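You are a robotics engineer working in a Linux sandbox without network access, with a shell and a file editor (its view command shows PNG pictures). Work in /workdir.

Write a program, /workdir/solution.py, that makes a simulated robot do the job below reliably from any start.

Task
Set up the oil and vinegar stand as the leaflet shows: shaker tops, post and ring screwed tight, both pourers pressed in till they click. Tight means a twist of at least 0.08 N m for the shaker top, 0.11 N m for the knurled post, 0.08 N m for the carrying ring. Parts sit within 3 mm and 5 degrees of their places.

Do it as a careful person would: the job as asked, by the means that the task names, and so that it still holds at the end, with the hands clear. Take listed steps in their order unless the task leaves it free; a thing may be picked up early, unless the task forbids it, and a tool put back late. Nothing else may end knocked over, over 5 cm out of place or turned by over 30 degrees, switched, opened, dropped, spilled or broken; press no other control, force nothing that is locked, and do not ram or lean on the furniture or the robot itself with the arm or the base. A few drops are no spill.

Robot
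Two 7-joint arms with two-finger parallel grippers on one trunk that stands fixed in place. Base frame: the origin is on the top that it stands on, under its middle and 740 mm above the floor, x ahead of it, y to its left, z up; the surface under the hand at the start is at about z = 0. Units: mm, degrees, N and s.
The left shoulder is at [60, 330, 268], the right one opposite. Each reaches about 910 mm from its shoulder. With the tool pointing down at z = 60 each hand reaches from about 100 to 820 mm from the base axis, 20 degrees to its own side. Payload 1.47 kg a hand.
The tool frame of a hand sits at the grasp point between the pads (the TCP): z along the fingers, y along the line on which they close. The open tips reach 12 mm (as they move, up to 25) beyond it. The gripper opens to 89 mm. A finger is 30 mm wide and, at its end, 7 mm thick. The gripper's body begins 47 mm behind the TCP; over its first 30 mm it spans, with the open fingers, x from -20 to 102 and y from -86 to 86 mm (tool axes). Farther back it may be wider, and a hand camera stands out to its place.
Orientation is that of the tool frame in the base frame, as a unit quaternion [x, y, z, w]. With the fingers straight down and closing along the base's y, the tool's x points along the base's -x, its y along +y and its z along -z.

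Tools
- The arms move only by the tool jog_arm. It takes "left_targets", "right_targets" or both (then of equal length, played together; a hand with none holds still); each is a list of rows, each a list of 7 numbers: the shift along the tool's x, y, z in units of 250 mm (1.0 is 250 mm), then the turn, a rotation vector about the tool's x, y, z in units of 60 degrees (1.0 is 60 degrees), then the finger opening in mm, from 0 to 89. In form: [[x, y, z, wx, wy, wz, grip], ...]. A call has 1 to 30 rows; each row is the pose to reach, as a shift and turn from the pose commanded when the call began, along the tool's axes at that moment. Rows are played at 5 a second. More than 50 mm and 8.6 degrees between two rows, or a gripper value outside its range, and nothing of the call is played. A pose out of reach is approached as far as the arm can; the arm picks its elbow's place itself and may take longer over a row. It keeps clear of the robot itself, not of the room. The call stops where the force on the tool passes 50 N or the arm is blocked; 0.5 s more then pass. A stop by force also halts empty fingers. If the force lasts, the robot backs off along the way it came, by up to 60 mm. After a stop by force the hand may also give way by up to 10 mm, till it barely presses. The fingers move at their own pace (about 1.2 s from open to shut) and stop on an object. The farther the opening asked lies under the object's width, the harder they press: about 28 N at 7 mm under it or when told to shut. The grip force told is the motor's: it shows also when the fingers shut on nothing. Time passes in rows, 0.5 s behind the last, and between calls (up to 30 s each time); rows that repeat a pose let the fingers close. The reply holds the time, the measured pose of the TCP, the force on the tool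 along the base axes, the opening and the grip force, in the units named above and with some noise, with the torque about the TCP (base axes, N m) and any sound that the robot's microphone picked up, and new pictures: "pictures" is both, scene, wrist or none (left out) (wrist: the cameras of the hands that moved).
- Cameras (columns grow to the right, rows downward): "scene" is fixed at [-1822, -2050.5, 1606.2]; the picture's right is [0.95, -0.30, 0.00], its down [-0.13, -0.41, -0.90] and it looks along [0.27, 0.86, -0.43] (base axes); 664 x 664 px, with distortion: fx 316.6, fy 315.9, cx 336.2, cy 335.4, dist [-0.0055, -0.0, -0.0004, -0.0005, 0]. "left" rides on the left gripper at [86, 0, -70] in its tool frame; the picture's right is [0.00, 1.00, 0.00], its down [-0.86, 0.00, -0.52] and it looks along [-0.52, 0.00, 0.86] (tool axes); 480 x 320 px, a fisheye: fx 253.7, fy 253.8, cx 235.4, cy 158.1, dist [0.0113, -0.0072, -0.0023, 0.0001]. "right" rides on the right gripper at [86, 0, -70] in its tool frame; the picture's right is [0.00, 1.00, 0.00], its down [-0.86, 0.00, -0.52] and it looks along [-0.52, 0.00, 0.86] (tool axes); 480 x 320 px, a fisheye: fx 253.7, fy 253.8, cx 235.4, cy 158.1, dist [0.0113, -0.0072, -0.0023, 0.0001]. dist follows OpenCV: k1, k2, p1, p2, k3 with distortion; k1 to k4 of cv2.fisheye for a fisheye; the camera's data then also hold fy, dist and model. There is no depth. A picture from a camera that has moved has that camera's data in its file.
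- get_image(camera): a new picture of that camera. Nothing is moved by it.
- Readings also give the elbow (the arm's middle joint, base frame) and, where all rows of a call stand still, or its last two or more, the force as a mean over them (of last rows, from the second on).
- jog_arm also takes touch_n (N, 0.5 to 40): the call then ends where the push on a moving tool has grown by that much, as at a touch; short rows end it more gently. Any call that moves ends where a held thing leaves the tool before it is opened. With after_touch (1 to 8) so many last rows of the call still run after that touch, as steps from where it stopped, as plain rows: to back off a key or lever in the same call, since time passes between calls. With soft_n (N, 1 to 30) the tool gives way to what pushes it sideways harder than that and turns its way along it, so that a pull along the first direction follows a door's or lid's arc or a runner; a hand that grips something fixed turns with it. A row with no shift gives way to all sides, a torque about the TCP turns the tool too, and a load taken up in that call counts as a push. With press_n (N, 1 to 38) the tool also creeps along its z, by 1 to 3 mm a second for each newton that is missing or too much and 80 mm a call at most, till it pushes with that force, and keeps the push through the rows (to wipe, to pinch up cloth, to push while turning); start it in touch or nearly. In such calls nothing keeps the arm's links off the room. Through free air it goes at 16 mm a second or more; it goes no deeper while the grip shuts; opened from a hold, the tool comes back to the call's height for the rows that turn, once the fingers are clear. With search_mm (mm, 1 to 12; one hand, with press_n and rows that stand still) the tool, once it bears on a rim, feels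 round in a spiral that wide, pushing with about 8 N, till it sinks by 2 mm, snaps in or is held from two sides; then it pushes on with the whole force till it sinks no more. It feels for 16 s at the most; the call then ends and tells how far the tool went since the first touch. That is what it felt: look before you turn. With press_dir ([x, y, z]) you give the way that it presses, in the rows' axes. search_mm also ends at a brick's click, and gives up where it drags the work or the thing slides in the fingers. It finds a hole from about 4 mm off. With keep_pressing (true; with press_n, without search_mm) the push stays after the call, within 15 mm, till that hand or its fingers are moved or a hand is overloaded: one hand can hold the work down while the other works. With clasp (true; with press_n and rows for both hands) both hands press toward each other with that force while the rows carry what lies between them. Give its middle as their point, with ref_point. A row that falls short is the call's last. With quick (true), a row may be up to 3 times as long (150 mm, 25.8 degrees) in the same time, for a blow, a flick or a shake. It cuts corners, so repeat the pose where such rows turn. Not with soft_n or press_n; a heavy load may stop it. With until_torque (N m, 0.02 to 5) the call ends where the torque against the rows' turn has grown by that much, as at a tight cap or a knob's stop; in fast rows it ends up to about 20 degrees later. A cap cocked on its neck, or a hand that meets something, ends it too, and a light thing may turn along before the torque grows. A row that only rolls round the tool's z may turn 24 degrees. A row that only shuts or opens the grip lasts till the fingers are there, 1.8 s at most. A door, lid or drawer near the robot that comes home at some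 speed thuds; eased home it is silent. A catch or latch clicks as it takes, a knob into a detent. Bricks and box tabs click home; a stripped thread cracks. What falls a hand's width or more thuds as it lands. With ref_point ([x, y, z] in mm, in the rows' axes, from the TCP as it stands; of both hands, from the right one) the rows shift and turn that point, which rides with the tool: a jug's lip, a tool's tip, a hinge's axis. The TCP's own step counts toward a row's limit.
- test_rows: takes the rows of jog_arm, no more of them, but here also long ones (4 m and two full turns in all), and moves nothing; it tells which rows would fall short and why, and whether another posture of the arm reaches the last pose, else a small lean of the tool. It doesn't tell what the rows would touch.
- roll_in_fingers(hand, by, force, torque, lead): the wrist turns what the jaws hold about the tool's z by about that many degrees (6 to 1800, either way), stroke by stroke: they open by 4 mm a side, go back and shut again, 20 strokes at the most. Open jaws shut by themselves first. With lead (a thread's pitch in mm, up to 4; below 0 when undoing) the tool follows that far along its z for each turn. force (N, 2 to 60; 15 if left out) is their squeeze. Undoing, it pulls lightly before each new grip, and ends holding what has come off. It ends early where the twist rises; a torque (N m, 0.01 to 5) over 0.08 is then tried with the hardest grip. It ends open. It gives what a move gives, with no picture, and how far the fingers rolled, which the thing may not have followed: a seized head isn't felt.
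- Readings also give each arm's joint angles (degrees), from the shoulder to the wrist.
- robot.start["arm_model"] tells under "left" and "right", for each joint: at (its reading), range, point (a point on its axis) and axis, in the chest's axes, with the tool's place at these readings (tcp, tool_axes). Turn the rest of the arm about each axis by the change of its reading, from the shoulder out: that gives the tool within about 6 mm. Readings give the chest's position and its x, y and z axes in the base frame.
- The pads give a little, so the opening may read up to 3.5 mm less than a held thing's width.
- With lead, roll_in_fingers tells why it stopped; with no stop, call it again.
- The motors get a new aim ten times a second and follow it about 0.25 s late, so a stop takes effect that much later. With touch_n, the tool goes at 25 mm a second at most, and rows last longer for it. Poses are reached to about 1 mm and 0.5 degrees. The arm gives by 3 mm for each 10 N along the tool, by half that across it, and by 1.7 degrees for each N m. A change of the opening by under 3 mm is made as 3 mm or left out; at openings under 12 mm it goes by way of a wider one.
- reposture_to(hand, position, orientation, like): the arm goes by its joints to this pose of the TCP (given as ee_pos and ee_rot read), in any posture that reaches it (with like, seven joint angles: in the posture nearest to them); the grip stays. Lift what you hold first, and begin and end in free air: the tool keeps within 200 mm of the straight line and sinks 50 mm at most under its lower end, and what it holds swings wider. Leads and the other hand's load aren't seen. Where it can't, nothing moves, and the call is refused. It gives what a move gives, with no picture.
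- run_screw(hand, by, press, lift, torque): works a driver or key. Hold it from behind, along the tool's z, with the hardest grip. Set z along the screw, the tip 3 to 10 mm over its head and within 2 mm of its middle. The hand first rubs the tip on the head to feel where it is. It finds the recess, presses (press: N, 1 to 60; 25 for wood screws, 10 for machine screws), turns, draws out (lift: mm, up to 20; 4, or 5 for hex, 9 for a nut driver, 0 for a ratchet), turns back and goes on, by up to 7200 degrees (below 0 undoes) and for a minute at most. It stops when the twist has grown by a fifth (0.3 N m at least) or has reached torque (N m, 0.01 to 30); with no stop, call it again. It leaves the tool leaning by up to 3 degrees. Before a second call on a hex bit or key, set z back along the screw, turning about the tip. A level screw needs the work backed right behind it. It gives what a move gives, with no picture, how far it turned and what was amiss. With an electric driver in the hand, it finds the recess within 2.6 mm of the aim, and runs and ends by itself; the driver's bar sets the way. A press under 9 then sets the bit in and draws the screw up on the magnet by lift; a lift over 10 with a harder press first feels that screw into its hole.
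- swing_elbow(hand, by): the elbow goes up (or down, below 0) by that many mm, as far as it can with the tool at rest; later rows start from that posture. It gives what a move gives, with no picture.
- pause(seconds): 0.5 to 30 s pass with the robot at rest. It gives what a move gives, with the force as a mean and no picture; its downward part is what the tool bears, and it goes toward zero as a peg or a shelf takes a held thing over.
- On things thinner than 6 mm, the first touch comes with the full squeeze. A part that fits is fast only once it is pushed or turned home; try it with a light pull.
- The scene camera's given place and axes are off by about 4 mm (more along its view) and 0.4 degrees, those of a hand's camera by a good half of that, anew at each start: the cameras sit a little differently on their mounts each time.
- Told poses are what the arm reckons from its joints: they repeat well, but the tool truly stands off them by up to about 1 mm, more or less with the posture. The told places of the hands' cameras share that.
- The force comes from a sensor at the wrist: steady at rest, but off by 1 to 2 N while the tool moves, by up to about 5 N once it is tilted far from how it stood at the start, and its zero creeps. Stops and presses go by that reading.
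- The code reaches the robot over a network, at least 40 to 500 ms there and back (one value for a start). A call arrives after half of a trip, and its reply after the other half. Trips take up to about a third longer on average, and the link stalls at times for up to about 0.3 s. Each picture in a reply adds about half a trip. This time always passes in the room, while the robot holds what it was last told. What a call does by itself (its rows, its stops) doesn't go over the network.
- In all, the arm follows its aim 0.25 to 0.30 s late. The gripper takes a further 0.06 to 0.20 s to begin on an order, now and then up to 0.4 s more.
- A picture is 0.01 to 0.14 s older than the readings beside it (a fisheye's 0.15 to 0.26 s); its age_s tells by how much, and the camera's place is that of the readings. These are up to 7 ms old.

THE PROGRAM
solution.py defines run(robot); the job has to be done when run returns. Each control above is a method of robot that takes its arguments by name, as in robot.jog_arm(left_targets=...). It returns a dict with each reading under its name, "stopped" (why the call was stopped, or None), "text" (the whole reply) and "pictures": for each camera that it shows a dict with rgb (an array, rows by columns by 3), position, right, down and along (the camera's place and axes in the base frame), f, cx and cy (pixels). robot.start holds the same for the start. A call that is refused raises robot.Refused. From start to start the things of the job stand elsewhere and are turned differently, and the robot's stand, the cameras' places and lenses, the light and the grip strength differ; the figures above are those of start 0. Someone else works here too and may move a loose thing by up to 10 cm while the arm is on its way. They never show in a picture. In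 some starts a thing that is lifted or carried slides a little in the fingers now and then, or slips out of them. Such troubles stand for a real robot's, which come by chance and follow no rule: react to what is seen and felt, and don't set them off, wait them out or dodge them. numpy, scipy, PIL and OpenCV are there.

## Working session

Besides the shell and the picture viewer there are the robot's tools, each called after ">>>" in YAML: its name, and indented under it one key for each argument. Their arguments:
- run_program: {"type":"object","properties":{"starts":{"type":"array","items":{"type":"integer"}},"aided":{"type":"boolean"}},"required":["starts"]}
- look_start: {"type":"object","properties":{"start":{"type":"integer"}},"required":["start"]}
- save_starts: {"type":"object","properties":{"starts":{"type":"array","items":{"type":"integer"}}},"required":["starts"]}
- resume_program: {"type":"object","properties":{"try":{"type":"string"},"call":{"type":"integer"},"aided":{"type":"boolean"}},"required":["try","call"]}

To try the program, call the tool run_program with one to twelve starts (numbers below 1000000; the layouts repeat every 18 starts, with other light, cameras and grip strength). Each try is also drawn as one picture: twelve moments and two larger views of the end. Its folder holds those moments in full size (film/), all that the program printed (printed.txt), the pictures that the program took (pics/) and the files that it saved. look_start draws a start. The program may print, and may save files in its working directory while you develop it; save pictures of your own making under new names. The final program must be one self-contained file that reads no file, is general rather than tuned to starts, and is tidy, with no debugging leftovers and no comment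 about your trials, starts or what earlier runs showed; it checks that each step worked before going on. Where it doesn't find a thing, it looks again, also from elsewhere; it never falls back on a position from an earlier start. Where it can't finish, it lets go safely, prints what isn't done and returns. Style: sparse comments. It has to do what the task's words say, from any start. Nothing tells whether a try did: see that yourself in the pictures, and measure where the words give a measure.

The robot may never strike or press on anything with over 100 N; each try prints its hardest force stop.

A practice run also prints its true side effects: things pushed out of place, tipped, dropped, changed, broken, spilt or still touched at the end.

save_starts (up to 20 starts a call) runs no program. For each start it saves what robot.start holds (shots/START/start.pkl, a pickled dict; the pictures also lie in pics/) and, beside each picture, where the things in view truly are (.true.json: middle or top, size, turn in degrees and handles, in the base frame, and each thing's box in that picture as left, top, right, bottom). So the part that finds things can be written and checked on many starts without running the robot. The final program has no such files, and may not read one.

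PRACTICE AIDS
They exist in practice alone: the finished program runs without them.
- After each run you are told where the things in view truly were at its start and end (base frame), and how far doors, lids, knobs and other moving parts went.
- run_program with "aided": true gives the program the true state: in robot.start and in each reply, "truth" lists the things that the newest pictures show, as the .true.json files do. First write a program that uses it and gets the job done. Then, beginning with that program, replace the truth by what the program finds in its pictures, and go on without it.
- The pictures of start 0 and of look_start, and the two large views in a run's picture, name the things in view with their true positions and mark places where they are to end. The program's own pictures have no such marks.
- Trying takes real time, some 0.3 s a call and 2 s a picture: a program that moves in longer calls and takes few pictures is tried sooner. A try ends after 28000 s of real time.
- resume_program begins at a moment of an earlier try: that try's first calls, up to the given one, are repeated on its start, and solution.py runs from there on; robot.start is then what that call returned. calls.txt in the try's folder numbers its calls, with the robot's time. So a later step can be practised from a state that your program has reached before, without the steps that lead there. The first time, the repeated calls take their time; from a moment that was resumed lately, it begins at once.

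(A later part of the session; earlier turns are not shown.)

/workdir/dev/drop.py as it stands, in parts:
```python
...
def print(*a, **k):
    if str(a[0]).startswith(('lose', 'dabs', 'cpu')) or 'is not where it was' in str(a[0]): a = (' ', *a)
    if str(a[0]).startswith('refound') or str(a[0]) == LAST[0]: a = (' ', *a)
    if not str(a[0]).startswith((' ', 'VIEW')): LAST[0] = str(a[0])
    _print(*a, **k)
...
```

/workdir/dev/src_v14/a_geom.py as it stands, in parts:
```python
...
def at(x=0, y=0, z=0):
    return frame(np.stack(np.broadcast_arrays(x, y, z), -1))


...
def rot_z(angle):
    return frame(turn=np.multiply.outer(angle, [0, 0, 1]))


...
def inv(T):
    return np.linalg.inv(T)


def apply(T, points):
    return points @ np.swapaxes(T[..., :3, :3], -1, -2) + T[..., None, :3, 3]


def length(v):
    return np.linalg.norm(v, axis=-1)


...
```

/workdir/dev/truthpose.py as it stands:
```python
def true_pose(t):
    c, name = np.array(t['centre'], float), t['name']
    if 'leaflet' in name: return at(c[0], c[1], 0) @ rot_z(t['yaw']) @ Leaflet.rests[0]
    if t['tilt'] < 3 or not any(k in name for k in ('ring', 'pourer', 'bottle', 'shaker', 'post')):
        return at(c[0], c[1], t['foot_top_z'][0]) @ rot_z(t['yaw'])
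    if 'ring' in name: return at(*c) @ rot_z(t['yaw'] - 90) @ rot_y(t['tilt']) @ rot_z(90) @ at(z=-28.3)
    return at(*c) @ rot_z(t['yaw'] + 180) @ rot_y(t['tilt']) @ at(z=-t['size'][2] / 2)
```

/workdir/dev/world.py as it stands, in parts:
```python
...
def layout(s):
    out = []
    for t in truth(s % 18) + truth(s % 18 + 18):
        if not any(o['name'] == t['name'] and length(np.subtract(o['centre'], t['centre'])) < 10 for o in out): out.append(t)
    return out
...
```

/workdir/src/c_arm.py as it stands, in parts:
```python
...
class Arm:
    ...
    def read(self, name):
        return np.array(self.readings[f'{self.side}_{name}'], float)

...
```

```bash
cd /workdir && cat src/f_cell.py; cat dev/re142.py; cat dev/final.py
```

```text
# ---------------------------------------------------------------- getting about

HOVER, RISE, DRAG, APART, AWAY = 60, 25, 30, 128, 170
Plan = namedtuple('Plan', 'cost arm pose joints opening hold')


def cheapest(plans):
    return min((plan for plan in plans if plan.cost < 70), key=lambda plan: plan.cost, default=None)


class Cell:
    """The arms, what stands round them, and the ways between. While things are missing, the hands keep above a floor
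    as high as these."""

    def __init__(self, robot):
        self.readings = dict(robot.start)
        self.arms = [Arm(robot, side, self.readings) for side in HANDS]
        feet = [drum(r, 0, z, WHITE, arm.base[0] + x, arm.base[1])
                for arm in self.arms for x, r, z in ((0, 67, 18), (0, 52, 215), (-80, 26, 70))]
        self.trunk = Thing('trunk', MAST + feet, at())
        self.things, self.last_places = [], []
        self.floor = self.doubt = 0
        self.table = None
        self.walls = np.array([[0, 1, 0, 480], [0, -1, 0, 480], [-.707, .707, 0, 580], [-.707, -.707, 0, 580]])

    def found(self):
        return [thing for thing in self.things if thing.pose is not None]

    def on_table(self, points, margin=0, front=FRONT):
        if self.table is None:
            return length(points - [300, 0, 0]) < 400 - margin
        x, y, _ = np.moveaxis(apply(inv(self.table), points), -1, 0)
        return np.min([640 - np.abs(x), y - front, WALL - y, points[..., 0] + 130], 0) > margin

    def assembly(self, base):
        """The base and all that rides on it as one thing, and the found things that are no part of that."""
        places = {thing: place for thing in self.things if (place := thing.place_on(base)) is not None}
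        whole = base
        if len(places) > 1:
            whole = Thing(base.name, np.vstack([t.solids + np.r_[p[:3, 3], [0] * 6] for t, p in places.items()]), base.pose)
        return whole, [thing for thing in self.found() if thing not in places]

    def ground(self, without):
        return Ground([self.trunk, *(thing for thing in self.assembly(without)[1] if not isinstance(thing.host, Arm))])

    def other(self, arm):
        return self.arms[arm is self.arms[0]]

    def gaps(self, arm, q, opening, load=None, other=None):
        """The free space round the arm, and round what it holds, for each row of joint angles."""
        centres, radii = arm.balls(q, opening, load)
        d = np.minimum((centres @ self.walls[:, :3].T + self.walls[:, 3]).min(-1), centres[..., 2] - self.floor)
        d += 8 * ((radii < 4) & (d > 4))
        for thing in [self.trunk, *self.found(), *self.last_places]:
            if thing is not arm.load:
                d = np.minimum(d, thing.distance(centres))
        theirs = self.other(arm).links((self.other(arm).joints if other is None else other)[None])
        axis = np.vstack([theirs[1][0, :-4], self.other(arm).points[1], apply(theirs[0], UP * [[0], [-90], [-170]])[0]])
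        d = np.minimum(d, cdist(centres.reshape(-1, 3), axis).min(1).reshape(d.shape) - APART)
        return (d - radii * np.where(radii > 15, 1.12, 1)).min(1)

    def set_table(self, plinth):
        """Takes the table to lie in line with the stand, with the wall behind, and finds each arm a rest out of the way."""
        self.table, inward = plinth, -plinth[:3, 1]
        self.walls = np.r_[inward, WALL - inward @ plinth[:3, 3]][None]
        q = np.array([[q1, *fold] for q1 in range(-90, 31, 10) for fold in (FOLDED[1:], (-14, 0, 88, 0, 106, 0))], float)
        for arm in self.arms:
            merit = np.minimum(length(arm.forward(q)[0][:, :2, 3] - plinth[:2, 3]), 520) - np.abs(q[:, 0]) + 2 * q[:, 1]
            arm.parked = q[np.argmax(merit + 20 * np.minimum(self.gaps(arm, q, OPEN, other=FOLDED), 35))]

    def route(self, arm, goal):
        """Joint waypoints to the goal, from a roadmap whose edges are checked only when a shortest way uses them."""
        ends, load = np.array([arm.joints, goal]), arm.load_balls()
        poses = arm.forward(ends)[0]
        tight = self.gaps(arm, ends, arm.width, load) - 1
        shifts = [at(z=z) @ poses @ at(z=-back) for z, back in ((40, 0), (90, 0), (150, 0), (240, 0), (0, 70), (90, 70))]
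        near, ok = arm.solve(np.array(shifts), np.tile(ends, (len(shifts), 1)))
        near = near[ok]

        def clear(q):
            away = np.abs(q[:, None] - ends).max(-1)
            ok = self.gaps(arm, q, arm.width, load) >= np.minimum((tight + margin / 35 * away).min(1), margin)
            return ok & (arm.spill_angle(q) < arm.spill_angle(ends).max() + 20)

        def free(a, b):
            q = np.linspace(a, b, int(np.abs(b - a).max() / 1.5) + 2)
            between_ends = np.abs(q[:, None] - ends).max(-1).min(1) > 15
            return not arm.failures(q[between_ends]).any() and clear(q[1::7]).all() and clear(q).all()

        for spread, margin in ((12, 22), (30, 22), (20, 14), (50, 14), (20, 7), (50, 7)):
            mixed = ends[0] + RNG.uniform(-.3, 1.3, (120, 1)).clip(0, 1) * (ends[1] - ends[0])
            mixed += spread * RNG.normal([0, -.5, 0, -.3, 0, 0, 0], [1, 1, 0, 1, 1, 1, 1], (120, 7))
            extra = np.vstack([near, arm.levelled(mixed[arm.allows(mixed)])])
            nodes = np.vstack([ends, extra[clear(extra) & (arm.failures(extra) == 0)]])
            hands = arm.forward(nodes)[0][:, :3, 3]
            cost = cdist(nodes, nodes, 'chebyshev') + cdist(hands, hands) / 5 + 20
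            checked = set()
            for _ in range(400):
                total, after = dijkstra(cost, indices=1, return_predecessors=True)
                if np.isinf(total[0]):
                    break
                path = [0]
                while path[-1] != 1:
                    path.append(after[path[-1]])
                for i, j in zip(path, path[1:]):
                    if (i, j) not in checked and not free(nodes[i], nodes[j]):
                        cost[i, j] = cost[j, i] = 0
                        break
                    checked.add((i, j))
                else:
                    return nodes[path]
        arm.failed = np.vstack([arm.failed, goal])
        raise Trouble(f'no free way for the {arm.side} arm')

    def travel(self, arm, goal):
        path = self.route(arm, goal)
        for a, b in zip(path, path[1:]):
            for parts in range(1, 9):
                q = np.linspace(a, b, 2 * parts + 1)
                hands = arm.forward(q)[0][:, :3, 3]
                if length(hands[1::2] - (hands[:-1:2] + hands[2::2]) / 2).max() < 35 and np.abs(q[2] - q[0]).max() < 150:
                    break
            for stop in q[2::2] if np.abs(b - a).max() > .5 else ():
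                arm.repose(stop)

    def rise(self, arm):
        """Lifts the hand straight up above the floor; where it cannot get so high, the floor is lowered to it."""
        poses = at(z=np.arange(0, 260, 20)) @ arm.aim
        q, ok = arm.solve(poses, arm.joints)
        gaps = self.gaps(arm, q, arm.width, arm.load_balls()).clip(max=10)
        steps = np.argmin(np.r_[(np.diff(gaps) > 1) & ok[1:], False])
        self.floor = np.clip(self.floor + gaps[steps], 0, self.floor)
        if steps:
            arm.straight(poses[steps])

    def take_turn(self, arm, goal):
        """Brings the arm to the goal, once the other one is out of the way."""
        other = self.other(arm)
        if other.load is None and np.abs(other.joints - other.parked).max() > 5:
            self.travel(other, other.parked)
        self.travel(arm, goal)

    def rate(self, arm, poses, starts, opening):
        """Joint angles at the starts, and the cost of the straight ways from there to the poses."""
        q, ok = arm.solve(poses)
        begin = q.copy()
        begin[ok], reached = arm.solve(starts[ok], q[ok])
        ok[ok] = reached & (np.abs(begin - q)[ok].max(1) < 40)
        cost = np.full(len(q), np.inf)
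        if ok.any():
            gaps = [self.gaps(arm, (q + k * (begin - q))[ok], opening, other=self.other(arm).parked) for k in (0, .3, .6, 1)]
            gap = np.minimum(np.min(gaps, 0), gaps[-1] - 4)
            slack = np.minimum(q[ok] - arm.limits[:, 0], arm.limits[:, 1] - q[ok]).min(1).clip(0, q[ok, 3] - 20)
            cost[ok] = np.where(gap > 1, 60 / np.maximum(gap, 1), np.inf) + 20 / (slack + 2)
        cost += 20 * np.maximum(arm.failures(begin), arm.failures(q))
        return begin, cost + np.abs(begin - arm.joints).max(1) / 80 + self.doubt * RNG.random(len(q))

    def pick_options(self, arm, part, hold, ground):
        """For each pitch, the best way to take the part, with the finger tips kept off the ground."""
        slides, last_resort = [0] if hold is part.holds[0] else [0, -5, 5, -10, 10], 8 * (hold.width > 50)
        tip = tip_reach(hold.width)
        pitch, slide, roll = (a.reshape(-1, len(part.rolls)) for a in np.meshgrid(hold.pitches, slides, part.rolls))
        poses = part.pose @ hold.spot @ pointing_down(roll, pitch)
        poses = poses @ at(x=slide + hold.shift * np.sin(np.radians(pitch)), z=hold.depth - tip)
        corners = np.array([[x, y * (hold.width / 2 + 7), tip] for x in (-15, 15) for y in (-1, 1)])
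        back = (1.5 + ground.depth(apply(poses, corners)).max(-1)).clip(0) / np.maximum(-poses[..., 2, 2], .1)
        poses, ok = poses @ at(z=-back), (back < hold.depth - 2.2) & (poses[..., 2, 2] < .1)
        best = {}
        for spare, extra in ((26, 0), (11, 4)):
            q, cost = np.zeros(ok.shape + (7,)), np.full(ok.shape, np.inf)
            q[ok], cost[ok] = self.rate(arm, poses[ok], poses[ok] @ at(z=-HOVER), hold.width + spare)
            cost += extra + last_resort + np.abs(slide) / 3 + angle_between(poses[..., :3, 2], -UP) / 8
            for i, j in enumerate(cost.argmin(1)):
                if cost[i, j] < (best[i].cost if i in best else np.inf):
                    best[i] = Plan(cost[i, j], arm, poses[i, j], q[i, j], hold.width + spare, hold)
        return list(best.values())

    def plan_place(self, arm, part, seats, held, hold):
        """The best of the seats for a part that the tool holds at the pose held, in the part's frame."""
        poses, opening = seats @ held, hold.width + 10
        q, cost = self.rate(arm, poses, at(z=part.overlap + RISE) @ poses, opening)
        ok = np.isfinite(cost)
        cost[ok] += self.rate(arm, poses[ok], poses[ok] @ at(z=-HOVER), opening)[1]
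        cost += isinstance(part, Ring) * 8 * (np.abs(seats[:, :3, 0] @ seats[0, :3, 0]) < .99)
        i = cost.argmin()
        return Plan(cost[i] / 2, arm, poses[i], q[i], opening, hold)

    def picks(self, part, holds):
        ground = self.ground(part)
        return [pick for arm in self.arms for hold in holds for pick in self.pick_options(arm, part, hold, ground)]

    def plan_pick(self, part, seats, picks=None):
        """The cheapest grasp that also serves to put the part on one of the seats."""
        picks, pose = self.picks(part, part.holds[:1]) if picks is None else picks, part.pose
        part.local = None
        costs = [self.plan_place(pick.arm, part, seats, inv(pose) @ pick.pose, pick.hold).cost for pick in picks]
        part.pose = pose
        return cheapest(pick._replace(cost=pick.cost + cost) for pick, cost in zip(picks, costs))

    def free_spots(self, part, rests, n=1500):
        """Places on the table well away from all else, the nearest first: for each, the part's poses in one of the rests."""
        poses = frame(RNG.uniform([100, -550, 0], [700, 550, 0], (n, 3))) @ rot_z(RNG.uniform(0, 360, n)) @ RNG.choice(rests, n)
        points = apply(poses, part.skin[::4])
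        room = np.min([thing.distance(points) for thing in [self.trunk, *self.found()] if thing is not part], (0, 2))
        room *= (self.on_table(points, 90) & (apply(inv(self.table), points)[..., 1] < 220)).all(1)
        cost = length(points.mean(1) - part.middle) + 200 * RNG.random(n) - 30 * room.clip(0, 50)
        return poses[np.argsort(cost)[:30], None] @ rot_z(part.rolls - part.rolls[0])

    def resting_places(self, arm):
        """Poses in which to set the load down the same way up as it was taken, or at worst with the same slant."""
        part, taken = arm.load, arm.load.taken
        slanted = at(*-taken[:2, 3], 12 - apply(taken, part.skin)[:, 2].min()) @ taken
        for rest in min(part.rests, key=lambda rest: abs(rest[2, 2] - taken[2, 2])), slanted:
            stops = np.vstack(self.free_spots(part, [rest]))
            if np.isfinite(self.plan_place(arm, part, stops, inv(arm.grasp), arm.hold).cost):
                break
        return stops

    def plan_detour(self, part, seats):
        """A grasp, and a place on the table from which the part is easier to fit; none if it is to change hands."""
        if isinstance(part, Top) and (plan := cheapest(self.picks(part, [part.by_rim]))):
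            return plan, None
        start, picks, fallback = part.pose, self.picks(part, part.holds), None
        rests = part.rests[:1] if part.spills and start[2, 2] > .9 else part.rests[isinstance(part, Post):]
        for stops in sorted(self.free_spots(part, rests), key=lambda stops: part.spills and stops[0, 2, 2] < .9):
            plan = self.plan_pick(part, stops, picks)
            if plan:
                part.pose = stops[0]
                onward = self.plan_pick(part, seats)
                part.pose = start
                if onward and onward.cost < 35:
                    return plan, stops
                if not fallback or stops[0, 2, 2] > fallback[1][0, 2, 2]:
                    fallback = plan, stops
        return fallback or (None, None)

    def plan_meeting(self, giver, held, n=400):
        """Joint angles in which the giver holds its load out and the other arm faces it; which of the grasps that suits."""
        taker, choices = self.other(giver), RNG.integers(len(held), size=n)
        offers = frame(RNG.uniform([300, -100, 280], [500, 100, 450], (n, 3)), RNG.normal(0, 15, (n, 3)))
        offers = offers @ pointing_down(90 * np.sign(giver.base[1]), 90) @ rot_z(RNG.uniform(-90, 90, n))
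        takes = offers @ giver.grasp @ held[choices]
        offering, cost = self.rate(giver, offers @ at(z=-AWAY), offers, OPEN)
        facing, more = self.rate(taker, takes, takes @ at(z=-AWAY), OPEN)
        for i in np.argsort(cost + more)[:np.isfinite(cost + more).sum()]:
            if self.gaps(taker, facing[i, None], OPEN, other=offering[i])[0] > 0:
                return offering[i], facing[i], held[choices[i]]
        raise Trouble('no room for the hands to meet')

    def plan_drag(self, part, n=300):
        """Where to set the shut finger tips on the part, and the shift that draws it into the open."""
        ground, points, shifts = self.ground(part), apply(part.pose, part.skin), DRAG * round_about(DRAG, 8)
        swept = points + shifts[:, None, None] * np.linspace(.2, 1, 5)[:, None, None]
        beside = swept[:, -1:] + 22 * round_about(22, 10)[:, None]
        crowding = 5 * np.mean(ground.depth(swept) > 3, (1, 2)) + np.mean(ground.depth(beside) > 3, (1, 2))
        shift = frame(shifts[np.argmin(crowding + .02 * RNG.random(len(shifts)))])
        shell = np.vstack(apply(part.pose, part.shell))
        crest = shell[shell[:, 2] > shell[:, 2].max() - 2].mean(0) - .1 * shift[:3, 3]
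        poses = frame(crest, RNG.normal(0, [20, 20, 0], (n, 3))) @ pointing_down(RNG.uniform(0, 360, n))
        lowest_edge = -np.clip(8 * poses[:, 2, :2], -1, 1) * [12, 4]
        poses = at(z=9) @ poses @ at(*-lowest_edge.T, -tip_reach(0))
        plans = []
        for arm in self.arms:
            (q, cost), (_, onward) = (self.rate(arm, each, each @ at(z=-HOVER), 0) for each in (poses, shift @ poses))
            cost += onward + angle_between(poses[:, :3, 2], -UP) - np.abs(poses[:, :3, 0] @ shift[:3, 3]) / 2
            plans.append(Plan(cost.min(), arm, poses[cost.argmin()], q[cost.argmin()], 0, None))
        return min(plans, key=lambda plan: plan.cost), shift

    def plan_strokes(self, grip, opening, least):
        """The arm with the widest free range of rolls about a grip from above; these rolls, and their joints."""
        plans = []
        for arm in self.arms:
            rolls = np.arange(0, 360, 6.)
            poses = grip @ rot_z(rolls)
            q, cost = self.rate(arm, poses, poses @ at(z=-HOVER), opening)
            free = np.isfinite(cost) & (cost <= max(25, cost.min() + 8) + self.doubt)
            joined = free & np.roll(free, 1) & (np.abs(q - np.roll(q, 1, 0)).max(1) < 20)
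            for first in np.nonzero(free & ~joined)[0]:
                n = np.argmin(np.roll(joined, -first - 1)) + 1
                busy = np.abs(arm.joints - arm.parked).max() > 5
                if 6 * n > least:
                    plans.append((n * (2 if busy else 1), arm, rolls[first] + 6 * np.arange(n), np.roll(q, -first, 0)[:n]))
        if not plans:
            raise Trouble('no room to turn the hand')
        return max(plans, key=lambda plan: plan[0])[1:]


__name__ = 'x'; exec(open('/workdir/dev/restudy.py').read())
ref = views('101_start142', [1, 2, 3, 4, 5, 6])
fix = {v.d['side']: (inv(told_pose(v.d['picture'])) @ v.pose, inv(v.pose) @ v.d['tcp']) for v in ref}
d = '/workdir/runs/099_start142/pics/'
fs = sorted(f for f in glob.glob(d + '*.png') if 'scene' not in f)[2:int(sys.argv[1]) + 2]
_verify = Sight.verify
def verify(self, thing, pose, evidence, lean):
    r = _verify(self, thing, pose, evidence, lean)
    if os.environ.get('V') and any(k in thing.name for k in os.environ['V'].split(',')):
        print('   ', len(self.evidence), thing.name, [self.evidence.index(e) + 1 for e in evidence], round(r[0], 2), round(LAST[0], 2), r[1][:3, 3].round(), turn_of(r[1])[2].round())
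    return r
Sight.verify = verify
_fit = fit; LAST = [0]
def fit(*a, **k):
    LAST[0] = _fit(*a, **k); return LAST[0]
for seed in range(int(sys.argv[2]), int(sys.argv[3])):
    RNG.bit_generator.state = np.random.default_rng(seed).bit_generator.state
    job = job_for(142); cell, sight = job.cell, job.sight
    line = {}
    for n, f in enumerate(fs):
        side = f[:-4].split('_')[-1]; arm = cell.arms[side == 'right']
        p = json.load(open(f[:-4] + '.json')); p['rgb'] = cv2.imread(f)[..., ::-1].copy(); a, b = fix[side]; tcp = told_pose(p) @ a @ b
        blockers = [Thing('hand', hand_solids(OPEN), tcp), cell.trunk]
        for each in cell.arms:
            centres, radii = each.balls(arm.solve(tcp)[0] if each is arm else each.parked[None], OPEN)
            solids = [drum(r, z - r, z + r, WHITE, x, y) for (x, y, z), r in zip(centres[0], radii)]
            blockers.append(Thing('arm', solids[:14] if each is arm else solids, at()))
        v = View(p, told_pose(p) @ a, blockers)
        v.evidence = Evidence(v, cell.found())
        for thing in v.evidence.doubtful:
            if thing.host is None and thing.pose is not None and length(thing.middle - v.eye) < NEAR:
                if sight.refit(thing, v, [3, 3, 0, 0, 0, 3]) < SEEN - .1:
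                    print('lose', n + 1, thing.name, thing.middle); sight.lose(thing); line.pop(thing)
        if os.environ.get('FORCE') and n == 3: job.parts[0].pose = at(750, -2, 0) @ rot_z(-31)
        sight.study(v)
        for th in cell.found(): line.setdefault(th, n + 1)
        if len(cell.found()) == len(cell.things): break
    print(seed, n + 1, *[f'{th.name}@{line.get(th)}' + (str(th.middle.round()) if th in line and err(th, ref) > 9 else '') for th in cell.things], flush=True)
# final.py RUN : true places in the last views against the seats, and a sheet of the last pictures
exec(open('/workdir/dev/load.py').read())
ims, lab = [], []
for d in sorted(glob.glob(f'/workdir/runs/{sys.argv[1]}*')):
    fs = sorted(glob.glob(d + '/v???.pkl'))
    if fs:
        v = load_view(fs[-1]); T = v.truth; pl = [t for t in T if 'plinth' in t['name']][0]
        P = inv(at(*pl['centre'][:2]) @ rot_z(pl['yaw']))
        want = [('salt', *SQUARE_SEATS[0], 49), ('pepper', *SQUARE_SEATS[1], 49), *[('top', *s, 77) for s in SQUARE_SEATS], ('post', *STUD, 90), ('ring', *STUD, 179), ('oil', *ROUND_SEATS[0], 78), ('vinegar', *ROUND_SEATS[1], 78), *[('pourer', *s, 151) for s in ROUND_SEATS]]
        print(os.path.basename(d), *('%s %.1f/%d' % (k, *min([(length(apply(P, np.array([t['centre']]))[0] - p), t['tilt']) for t in T if k in t['name']], default=(99, 99))) for k, *p in want))
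    p = sorted(f for f in glob.glob(d + '/pics/*.png') if 'scene' not in f)[-1]
    ims.append(cv2.imread(p)); lab.append(os.path.basename(d))
sheet(ims, 3, labels=lab)
```

```bash
cd /workdir && export OMP_NUM_THREADS=1 && python dev/final.py 100; cat runs/099_start142/printed.txt | head -40; cat dev/restudy.py; sed -n 1,80p src/b_shapes.py
```

```text
reposture_to was refused: it found no way there; nothing moved
reposture_to was refused: it found no way there; nothing moved
reposture_to was refused: it found no way there; nothing moved
no way to take hold of the pepper shaker where it lay
reposture_to was refused: it found no way there; nothing moved
reposture_to was refused: it found no way there; nothing moved
no way to take hold of the pepper shaker where it lay
reposture_to was refused: it found no way there; nothing moved
no free way for the right arm
no free way for the right arm
no free way for the right arm
reposture_to was refused: it found no way there; nothing moved
reposture_to was refused: it found no way there; nothing moved
no way to take hold of the pepper shaker where it lay
no free way for the right arm
reposture_to was refused: it found no way there; nothing moved
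reposture_to was refused: it found no way there; nothing moved
no free way for the right arm
reposture_to was refused: it found no way there; nothing moved
the pepper shaker is not where it was
reposture_to was refused: it found no way there; nothing moved
stopped (right hand): the arm was blocked (upper arm on something outside); the commanded pose is now the measured one
no free way for the right arm
out of reach
reposture_to was refused: it found no way there; nothing moved
reposture_to was refused: it found no way there; nothing moved
no free way for the right arm
the pepper shaker is not where it was
reposture_to was refused: it found no way there; nothing moved
no way to take hold of the pepper shaker where it lay
no way to take hold of the pepper shaker where it lay
reposture_to was refused: it found no way there; nothing moved
no free way for the right arm
no way to take hold of the pepper shaker where it lay
reposture_to was refused: it found no way there; nothing moved
reposture_to was refused: it found no way there; nothing moved
reposture_to was refused: it found no way there; nothing moved
reposture_to was refused: it found no way there; nothing moved
stopped (right hand): the arm was blocked (forearm on something outside); the commanded pose is now the measured one
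reposture_to was refused: it found no way there; nothing moved
exec(open('/workdir/dev/load.py').read()); exec(open('/workdir/dev/truthpose.py').read())
if os.environ.get('PATCH'): exec(open(os.environ['PATCH']).read())
def job_for(s):
    st = pickle.load(open(f'/workdir/shots/{s % 18}/start.pkl', 'rb'))
    return Job(type('R', (), dict(start=st, Refused=Exception)))
def err(th, vs):
    ts = [t for v in vs for t in v.truth if th.name in t['name']]
    if not ts: return -1
    return min(length((th.pose - true_pose(t))[:3, 3]) if th.name == 'leaflet' else length((t['centre'] - th.middle)[:2]) for t in ts)
if __name__ == '__main__':
  for run in sys.argv[1:]:
    for folder in sorted(glob.glob(f'/workdir/runs/{run}*')):
        s = int(folder.split('start')[-1]); job = job_for(s); cell, sight = job.cell, job.sight; t0 = time.time()
        vs = []; line = {}
        for f in sorted(glob.glob(folder + '/v???.pkl'))[:14]:
            v = load_view(f)
            if v.d['why'] in ('pick', 'bring_over'): break
            vs.append(v); v.evidence = Evidence(v, cell.found()); sight.study(v)
            for th in cell.found(): line.setdefault(th, len(vs))
            if len(cell.found()) == len(cell.things): break
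        out = [f"{th.name.split()[-1] if th.name != 'shaker top' else 'top'}@{line[th]}:{err(th, vs):.0f}" + '!!!' * int(err(th, vs) > 9) if th in line else th.name + ' MISSING' for th in cell.things]
        print(os.path.basename(folder), len(vs), f'{time.time() - t0:.0f}s', ' '.join(out), flush=True)
# ---------------------------------------------------------------- shapes

WHITE, BLACK, GREEN, RED, BRASS, WOOD, TABLE, FINGER, HOLE, UNSEEN, INNER = range(11)
# How a material stands out at its outline: the change of red, green and blue. The first four take any contrast.
OUTLINED = (FINGER,)
TINTS = np.zeros((11, 3))
TINTS[[BRASS, WOOD, FINGER, HOLE]] = [.7, .7, -1.4], [1.4, -.7, -.7], [-.6, -.6, -.6], [-.6, -.6, -.6]


def slab(x0, x1, y0, y1, z0, z1, kind=WHITE):
    """A solid is an upright box or cone: middle x, y, z, half sizes, lower and upper radius, material."""
    return [(x0 + x1) / 2, (y0 + y1) / 2, (z0 + z1) / 2, abs(x1 - x0) / 2, abs(y1 - y0) / 2, (z1 - z0) / 2, 0, 0, kind]


def square(half, z0, z1, kind=WHITE, x=0, y=0):
    return slab(x - half, x + half, y - half, y + half, z0, z1, kind)


def drum(r, z0, z1, kind=WHITE, x=0, y=0):
    return [x, y, (z0 + z1) / 2, 0, 0, (z1 - z0) / 2, r, r, kind]


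def cones(outline, kind=WHITE):
    return [[0, 0, (z0 + z1) / 2, 0, 0, (z1 - z0) / 2, r0, r1, kind] for (r0, z0), (r1, z1) in zip(outline, outline[1:])]


def distance_to(solids, points):
    d = points[:, None] - solids[:, :3]
    radius = solids[:, 6] + (solids[:, 7] - solids[:, 6]) * np.clip(.5 + .5 * d[..., 2] / solids[:, 5], 0, 1)
    dx, dy, dz = np.moveaxis(np.abs(d) - solids[:, 3:6], -1, 0)
    across = np.hypot(np.maximum(dx, 0), np.maximum(dy, 0)) + np.minimum(np.maximum(dx, dy), 0) - radius
    return (np.hypot(np.maximum(across, 0), np.maximum(dz, 0)) + np.minimum(np.maximum(across, dz), 0)).min(-1)


def along_line(a, b, spacing):
    n = max(1, int(length(b - a) / spacing))
    return a + (np.arange(n)[:, None] + .5) / n * (b - a)


def round_about(radius, spacing):
    a = np.linspace(0, 2 * np.pi, max(8, int(2 * np.pi * radius / spacing)), endpoint=False)
    return np.c_[np.cos(a), np.sin(a), 0 * a]


def on_solids(solids, turns, heights):
    """Points on the walls of the solids, at so many turns round them and at heights from -1 to 1."""
    ring = np.c_[np.cos(2 * np.pi * turns), np.sin(2 * np.pi * turns), 0 * turns]
    radius = solids[..., 6] + (heights + 1) / 2 * (solids[..., 7] - solids[..., 6])
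    box = ring / np.abs(ring).max(1, keepdims=True) + heights[:, None] * UP
    return solids[..., :3] + ring * radius[..., None] + box * solids[..., 3:6]


def solid_edges(solid, eye, spacing):
    """Rows of point, direction, outward direction and material along the edges of a solid that face the eye.
    A solid that hardly tapers has a rim at its wider end, a true cone has none."""
    middle, (a, b, c, r0, r1), kind = solid[:3], solid[3:8], int(solid[8])
    creases, lines = [], []
    if a:
        corners = middle + np.array([[a, b, 0], [-a, b, 0], [-a, -b, 0], [a, -b, 0]])
        for p, q in zip(corners, np.roll(corners, 1, 0)):
            face = unit(np.cross(UP, q - p))
            creases += [(along_line(p, q, spacing) + c * end, face, end) for end in (UP, -UP)]
            creases.append((along_line(p - c * UP, p + c * UP, spacing), face, unit(p - q)))
    else:
        if abs(r1 - r0) < .2:
            ring = round_about(r0, spacing)
            creases += [(middle + r * ring + c * end, ring, end) for r, end in ((r1, UP), (r0, -UP)) if r == max(r0, r1)]
        e = eye - middle
        cosine = ((r0 + r1) / 2 + e[2] * (r1 - r0) / (2 * c)) / (np.hypot(*e[:2]) + 1e-9)
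        for sign in (1, -1) if abs(cosine) < .98 else ():
            heading = np.arctan2(e[1], e[0]) + sign * np.arccos(cosine)
            side = np.array([np.cos(heading), np.sin(heading), 0])
            p, q = middle - c * UP + r0 * side, middle + c * UP + r1 * side
            lines.append((along_line(p, q, spacing), unit(q - p), side))
    for points, one, two in creases:
        points, one, two = np.broadcast_arrays(points, one, two)
        facing = [np.sum((eye - points) * face, 1) > 0 for face in (one, two)]
        keep = facing[0] ^ facing[1] if kind in OUTLINED else facing[0] | facing[1]
        lines.append((points[keep], np.cross(one, two)[keep], one[keep] if kind == HOLE else (one + two)[keep]))
    return [np.hstack(np.broadcast_arrays(*line, kind))[:, :10] for line in lines]
```

View /tmp/m.png

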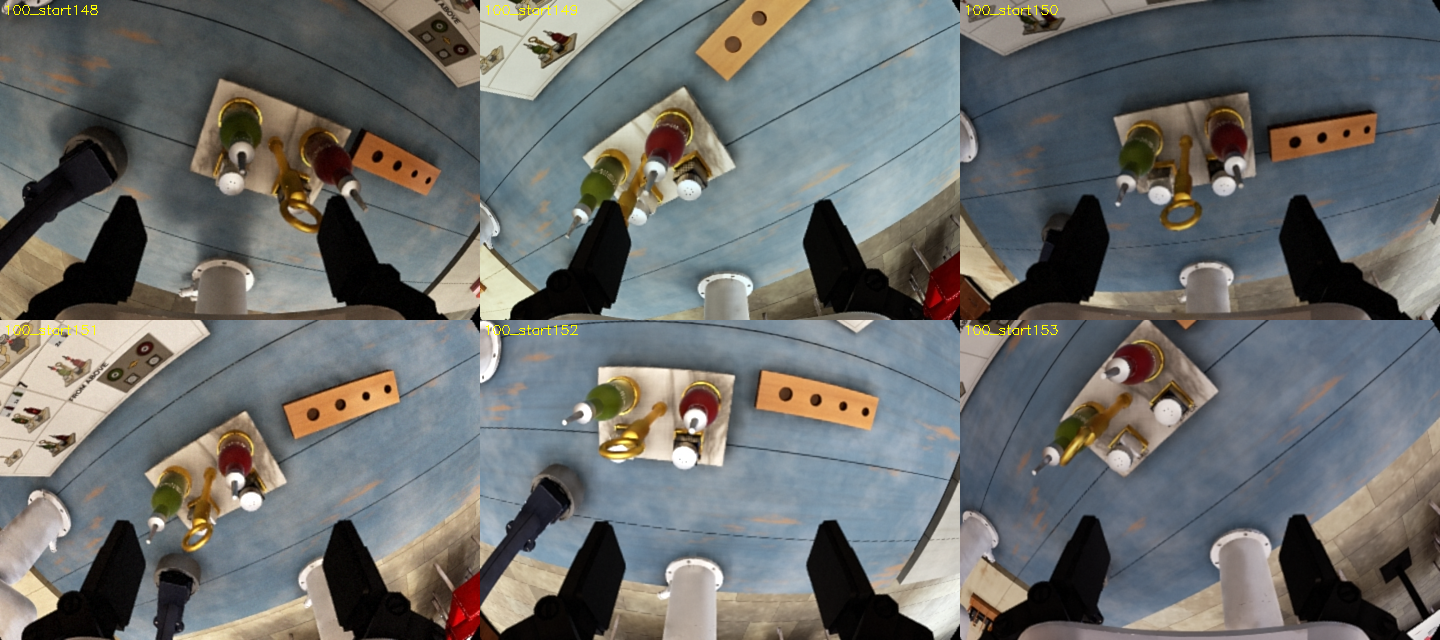

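```bash
cd /workdir && export OMP_NUM_THREADS=1 && grep -n "FRONT\|WALL" src/*.py && cat dev/load.py && ls shots | head -30 && ls shots/16 shots/16/pics && ls runs/099_start142 && cat dev/world.py | head -40
```

```text
src/a_geom.py:15:FRONT, WALL = -390, 490  # the table's edges, from the middle of the stand
src/b_shapes.py:89:    sharpness, sheen, handled, front = .6, np.inf, False, FRONT
src/f_cell.py:29:    def on_table(self, points, margin=0, front=FRONT):
src/f_cell.py:33:        return np.min([640 - np.abs(x), y - front, WALL - y, points[..., 0] + 130], 0) > margin
src/f_cell.py:65:        self.walls = np.r_[inward, WALL - inward @ plinth[:3, 3]][None]
import glob, pickle, json, time, sys, os
for _f in sorted(glob.glob('/workdir/src/*.py')): exec(compile(open(_f).read(), _f, 'exec'))
np.set_printoptions(precision=2, suppress=True, linewidth=200)
def overlay(view, things, others=(), s=4, crop=None, gamma=.7, pad=14, rot=True):
    im = (255 * (np.clip(np.exp(view.image / 130) - 30, 0, 255) / 255) ** gamma).astype(np.uint8)[..., ::-1]
    im = cv2.resize(im, None, fx=s, fy=s, interpolation=cv2.INTER_CUBIC); allp = []
    for t in things:
        P = view.visible_edges(t, [o for o in others if o is not t])
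        if not len(P): continue
        uv, n, c = view.across_edges(t.pose, P, 3); off, st = nearest_edge(c); allp.append(uv)
        for p, o, k in zip(uv, off, st):
            cv2.circle(im, tuple(np.rint((p + .5) * s - .5).astype(int).tolist()), 1, (0, 255, 0) if abs(o) < 1 and k > 7 else (0, 0, 255), -1)
    if crop and allp:
        uv = np.vstack(allp); c = (uv.min(0) + uv.max(0)) / 2; h = max((uv.max(0) - uv.min(0)) / 2) + pad
        M = np.array([[crop / (2 * h * s), 0, -(c[0] - h) * crop / (2 * h)], [0, crop / (2 * h * s), -(c[1] - h) * crop / (2 * h)]])
        im = cv2.warpAffine(im, M, (crop, crop))
    elif crop: im = cv2.resize(im, (crop, crop))
    return np.ascontiguousarray(im[::-1, ::-1]) if rot else im
def sheet(ims, cols, name='/tmp/m.png', labels=None):
    h = max(i.shape[0] for i in ims); w = max(i.shape[1] for i in ims)
    W = np.zeros((h * ((len(ims) + cols - 1) // cols), w * cols, 3), np.uint8)
    for k, i in enumerate(ims):
        W[k // cols * h:k // cols * h + i.shape[0], k % cols * w:k % cols * w + i.shape[1]] = i
        if labels: cv2.putText(W, labels[k], (k % cols * w + 3, k // cols * h + 14), 0, .45, (0, 255, 255), 1)
    cv2.imwrite(name, W)
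def load_view(f):
    d = pickle.load(open(f, 'rb')); p = dict(d['picture']); p['rgb'] = cv2.imdecode(p['rgb'], 1)
    if int(f.split('runs/')[-1][:3]) <= 32: d['pose'] = d['tcp'] @ at(-.55, .3, -.8) @ inv(d['tcp']) @ d['pose']
    v = View(p, d['pose'], [Thing(n, s, P) for n, s, P in d['blockers']]); v.d = d; v.truth = d['truth']; return v
def make(name):
    col = [c for k, c in (('pepper', BLACK), ('oil', GREEN), ('vinegar', RED), ('', WHITE)) if k in name][0]
    if 'ouzo' in name: return None
    for k, c in (('shaker top', Top), ('shaker', Shaker), ('bottle', Bottle), ('post', Post), ('ring', Ring), ('pourer', Pourer)):
        if k in name: return c(name, None, None, col)
    if 'leaflet' in name: return Leaflet(name, Leaflet.solids)
    for k, c in (('plinth', PLINTH), ('block', Block.solids)):
        if k in name: return Thing(name, c)
def believed(v):
    out = []
    for n, P, h in v.d['things']:
        if P is not None: t = make(n); t.pose = P; out.append(t)
    return out
def views(run, ns=None):
    fs = sorted(glob.glob(f'/workdir/runs/{run}/v???.pkl'))
    return [load_view(f) for f in fs if ns is None or int(f[-7:-4]) in ns]
COL = np.array([[255, 255, 255], [160, 0, 160], [0, 200, 0], [0, 0, 255], [0, 255, 255], [0, 120, 255], [110, 50, 0]])
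def paint(e, things=(), s=1):
    im = (2 * e.maps.clip(0) @ COL + 60 * (e.maps == 0).all(-1, keepdims=True)).clip(0, 255).astype(np.uint8); im = cv2.resize(im, None, fx=s, fy=s)
    for t in things:
        for p, k in zip(e.view.project(apply(t.pose, t.skin)), t.skin_kinds): cv2.circle(im, tuple(np.rint(p * s).clip(-9, 9999).astype(int).tolist()), 1, (255, 255, 0) if k == TABLE else (255, 0, 255), -1)
    return im
0
1
10
11
12
13
14
15
16
17
18
19
2
20
21
22
23
24
25
26
27
28
29
3
30
31
32
33
34
35
shots/16:
pics
start.pkl

shots/16/pics:
000_left.json
000_left.png
000_left.true.json
000_right.json
000_right.png
000_right.true.json
000_scene.json
000_scene.png
000_scene.true.json
calls.txt
film
film.png
pics
printed.txt
solution.py
exec(open('/workdir/dev/load.py').read()); exec(open('/workdir/dev/cam.py').read())
exec(open('/workdir/dev/truthpose.py').read())
def layout(s):
    out = []
    for t in truth(s % 18) + truth(s % 18 + 18):
        if not any(o['name'] == t['name'] and length(np.subtract(o['centre'], t['centre'])) < 10 for o in out): out.append(t)
    return out
def cell_for(s):
    st = pickle.load(open(f'/workdir/shots/{s}/start.pkl', 'rb'))
    c = Cell(type('R', (), dict(start=st, Refused=Exception)))
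    for t in layout(s):
        th = make(t['name'])
        if th: th.pose = true_pose(t); c.things.append(th)
    return c
```

```bash
cd /workdir && export OMP_NUM_THREADS=1 && cat > /tmp/lay.py <<'EOF'
exec(open('/workdir/dev/world.py').read())
from collections import defaultdict
R = defaultdict(list)
for s in range(18):
    L = layout(s)
    pl = [t for t in L if 'plinth' in t['name']]
    if not pl: print(s, 'no plinth'); continue
    P = inv(at(*pl[0]['centre'][:2]) @ rot_z(pl[0]['yaw']))
    print(s, 'robot at', P[:2, 3].round(), 'yaw', -round(pl[0]['yaw']), len(L))
    for t in L:
        R[t['name']].append(np.r_[apply(P, np.array([t['centre']]))[0], t['centre'][:2]])
for k, v in R.items():
    v = np.array(v)
    if abs(v[:, 2]).min() < 300 and length(v[:, :2]).min() < 900: print(k, len(v), v.min(0).round(), v.max(0).round())
EOF
python /tmp/lay.py; sed -n 84,150p src/b_shapes.py; sed -n 1,30p src/a_geom.py
```

```text
0 robot at [ -50. -305.] yaw 90 13
1 robot at [-300. -156.] yaw 45 13
2 robot at [450.  -5.] yaw 180 13
3 robot at [  50. -305.] yaw 90 13
4 robot at [-250. -105.] yaw 45 13
5 robot at [-350. -155.] yaw 45 13
6 robot at [-301. -155.] yaw 45 13
7 robot at [-200. -155.] yaw 45 14
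8 robot at [-200. -155.] yaw 45 13
9 robot at [-350. -155.] yaw 45 13
10 robot at [ -50. -305.] yaw 90 14
11 robot at [-200. -155.] yaw 45 13
12 robot at [-300. -156.] yaw 45 13
13 robot at [-200. -105.] yaw 45 14
14 robot at [-400. -155.] yaw 45 13
15 robot at [-200. -155.] yaw 45 13
16 robot at [450.  -5.] yaw 180 13
17 robot at [-300. -105.] yaw 45 14
salt shaker 18 [-354. -189.   29.   71. -314.] [111. 146.  29. 804. 238.]
pepper shaker 18 [-340. -148.   29.   72. -248.] [171. 163.  29. 757. 253.]
oil bottle 18 [-385. -192.   58.   27. -131.] [ 88. 245.  58. 603. 270.]
vinegar bottle 17 [-331. -156.   58.   52. -163.] [-24. 158.  58. 772. 381.]
shaker top 36 [-165. -179.    9.   95. -475.] [383. 273.   9. 711. 143.]
knurled post 18 [ 161.  -20.   75.  267. -285.] [209.  88.  75. 546. -56.]
carrying ring 18 [ -79. -147.    7.  160. -425.] [403. 183.   7. 617. 142.]
pourer 36 [ -23. -238.   11.   67. -461.] [421. 237.  11. 683.  78.]
leaflet 18 [-109.  285.  133.  383. -364.] [109. 359. 133. 692. 273.]
marble plinth 18 [  -0.   -0.   20.  216. -173.] [  0.   0.  20. 450.  50.]
fittings block 18 [ 221.  -19.   10.  208. -326.] [269. 103.  10. 599. -57.]
water glass 4 [ 520.  390.   45.  695. -570.] [ 520.  390.   45.  930. -124.]
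ouzo bottle 1 [ 810.  390.   90. 1064. -364.] [ 810.  390.   90. 1064. -364.]
    """A rigid thing made of solids, and perhaps a hoop (radius, wire radius, height) in its x-z plane.
    It may ride on a host. Its pose is None while it is not found. It counts as found in one of its rests
    when a share of its edges as great as its sharpness shows in the pictures."""
    host = hoop = last_seen = None
    rests, hunches = [at()], []
    sharpness, sheen, handled, front = .6, np.inf, False, FRONT

    def __init__(self, name, solids, pose=None):
        self.name, self.solids, self.local, hoop = name, np.array(solids, float), pose, self.hoop
        self.hull = self.solids
        if hoop:
            outer = hoop[0] + hoop[1]
            self.hull = np.vstack([self.solids, slab(-outer, outer, -hoop[1], hoop[1], hoop[2] - outer, hoop[2] + outer, BRASS)])
        half = self.hull[:, 3:6] + self.hull[:, 6:8].max(1, keepdims=True) * [1, 1, 0]
        self.low, self.high = (self.hull[:, :3] - half).min(0), (self.hull[:, :3] + half).max(0)
        self.shell = on_solids(self.hull[:, None], np.tile(np.arange(16) / 16, 3), np.repeat([-1, 0, 1], 16))
        self.skin, self.skin_kinds = self.spread_skin(length(half) * np.where(self.hull[:, 8] <= TABLE, 1, 1e-6))

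    def spread_skin(self, shares, n=64):
        """Points spread evenly just under the surface, and their materials."""
        i = np.arange(n)
        solids = self.hull[np.searchsorted(np.cumsum(shares) / shares.sum(), (i + .5) / n)]
        solids[:, 3:8] = np.maximum(.96 * solids[:, 3:8] - 1, solids[:, 3:8] / 2)
        points = on_solids(solids, i * .618, np.clip(4 * (i * .414 % 1) - 2, -1, 1))
        if self.hoop:
            on_hoop = solids[:, 3] > 0
            points[on_hoop] = self.hoop[0] * round_about(on_hoop.sum(), 6.28)[:, [0, 2, 1]] + [0, 0, self.hoop[2]]
        return points, solids[:, 8].astype(int)

    def posed_skin(self, poses):
        """The skin's points, and which show their material: a shiny thing mirrors the table but for its top."""
        points = apply(poses, self.skin)
        return points, points[..., 2] > points[..., 2].max(-1, keepdims=True) - self.sheen

    @property
    def pose(self):
        if self.host is None:
            return self.local
        return None if self.host.pose is None else self.host.pose @ self.local

    @pose.setter
    def pose(self, pose):
        self.local = pose if self.host is None else inv(self.host.pose) @ pose

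    def place_on(self, base):
        """The pose on a thing that carries this one, directly or not; None if it does not."""
        if self is base:
            return at()
        below = self.host.place_on(base) if isinstance(self.host, Thing) else None
        return None if below is None else below @ self.local

    def ride_on(self, host):
        pose, self.host = self.pose, host
        self.pose = pose

    @property
    def middle(self):
        return apply(self.pose, (self.low + self.high)[None] / 2)[0]

    def distance(self, points, far=100, solids=None):
        local = apply(inv(self.pose), points.reshape(-1, 3))
        near = ((local > self.low - far) & (local < self.high + far)).all(1)
        d = np.full(len(local), 1e3)
        d[near] = distance_to(self.hull if solids is None else solids, local[near])
        return d.reshape(points.shape[:-1])

    def hides(self, points, eye):
"""Sets up the oil and vinegar stand: finds the parts with the hand cameras, then fits them in the leaflet's order."""
from collections import Counter, namedtuple
from copy import copy
from functools import cached_property

import cv2
import numpy as np
from scipy.ndimage import gaussian_filter
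from scipy.sparse.csgraph import dijkstra
from scipy.spatial.distance import cdist
from scipy.spatial.transform import Rotation

HANDS = ('left', 'right')
OPEN = 89.0
FRONT, WALL = -390, 490  # the table's edges, from the middle of the stand
UP = np.array([0, 0, 1.])
RNG = np.random.default_rng(0)


class Trouble(Exception):
    """A step did not go as planned."""


# ---------------------------------------------------------------- poses (4 x 4, mm and degrees)

def unit(v):
    return v / (np.linalg.norm(v, axis=-1, keepdims=True) + 1e-12)


def frame(position=(0, 0, 0), turn=(0, 0, 0)):
```

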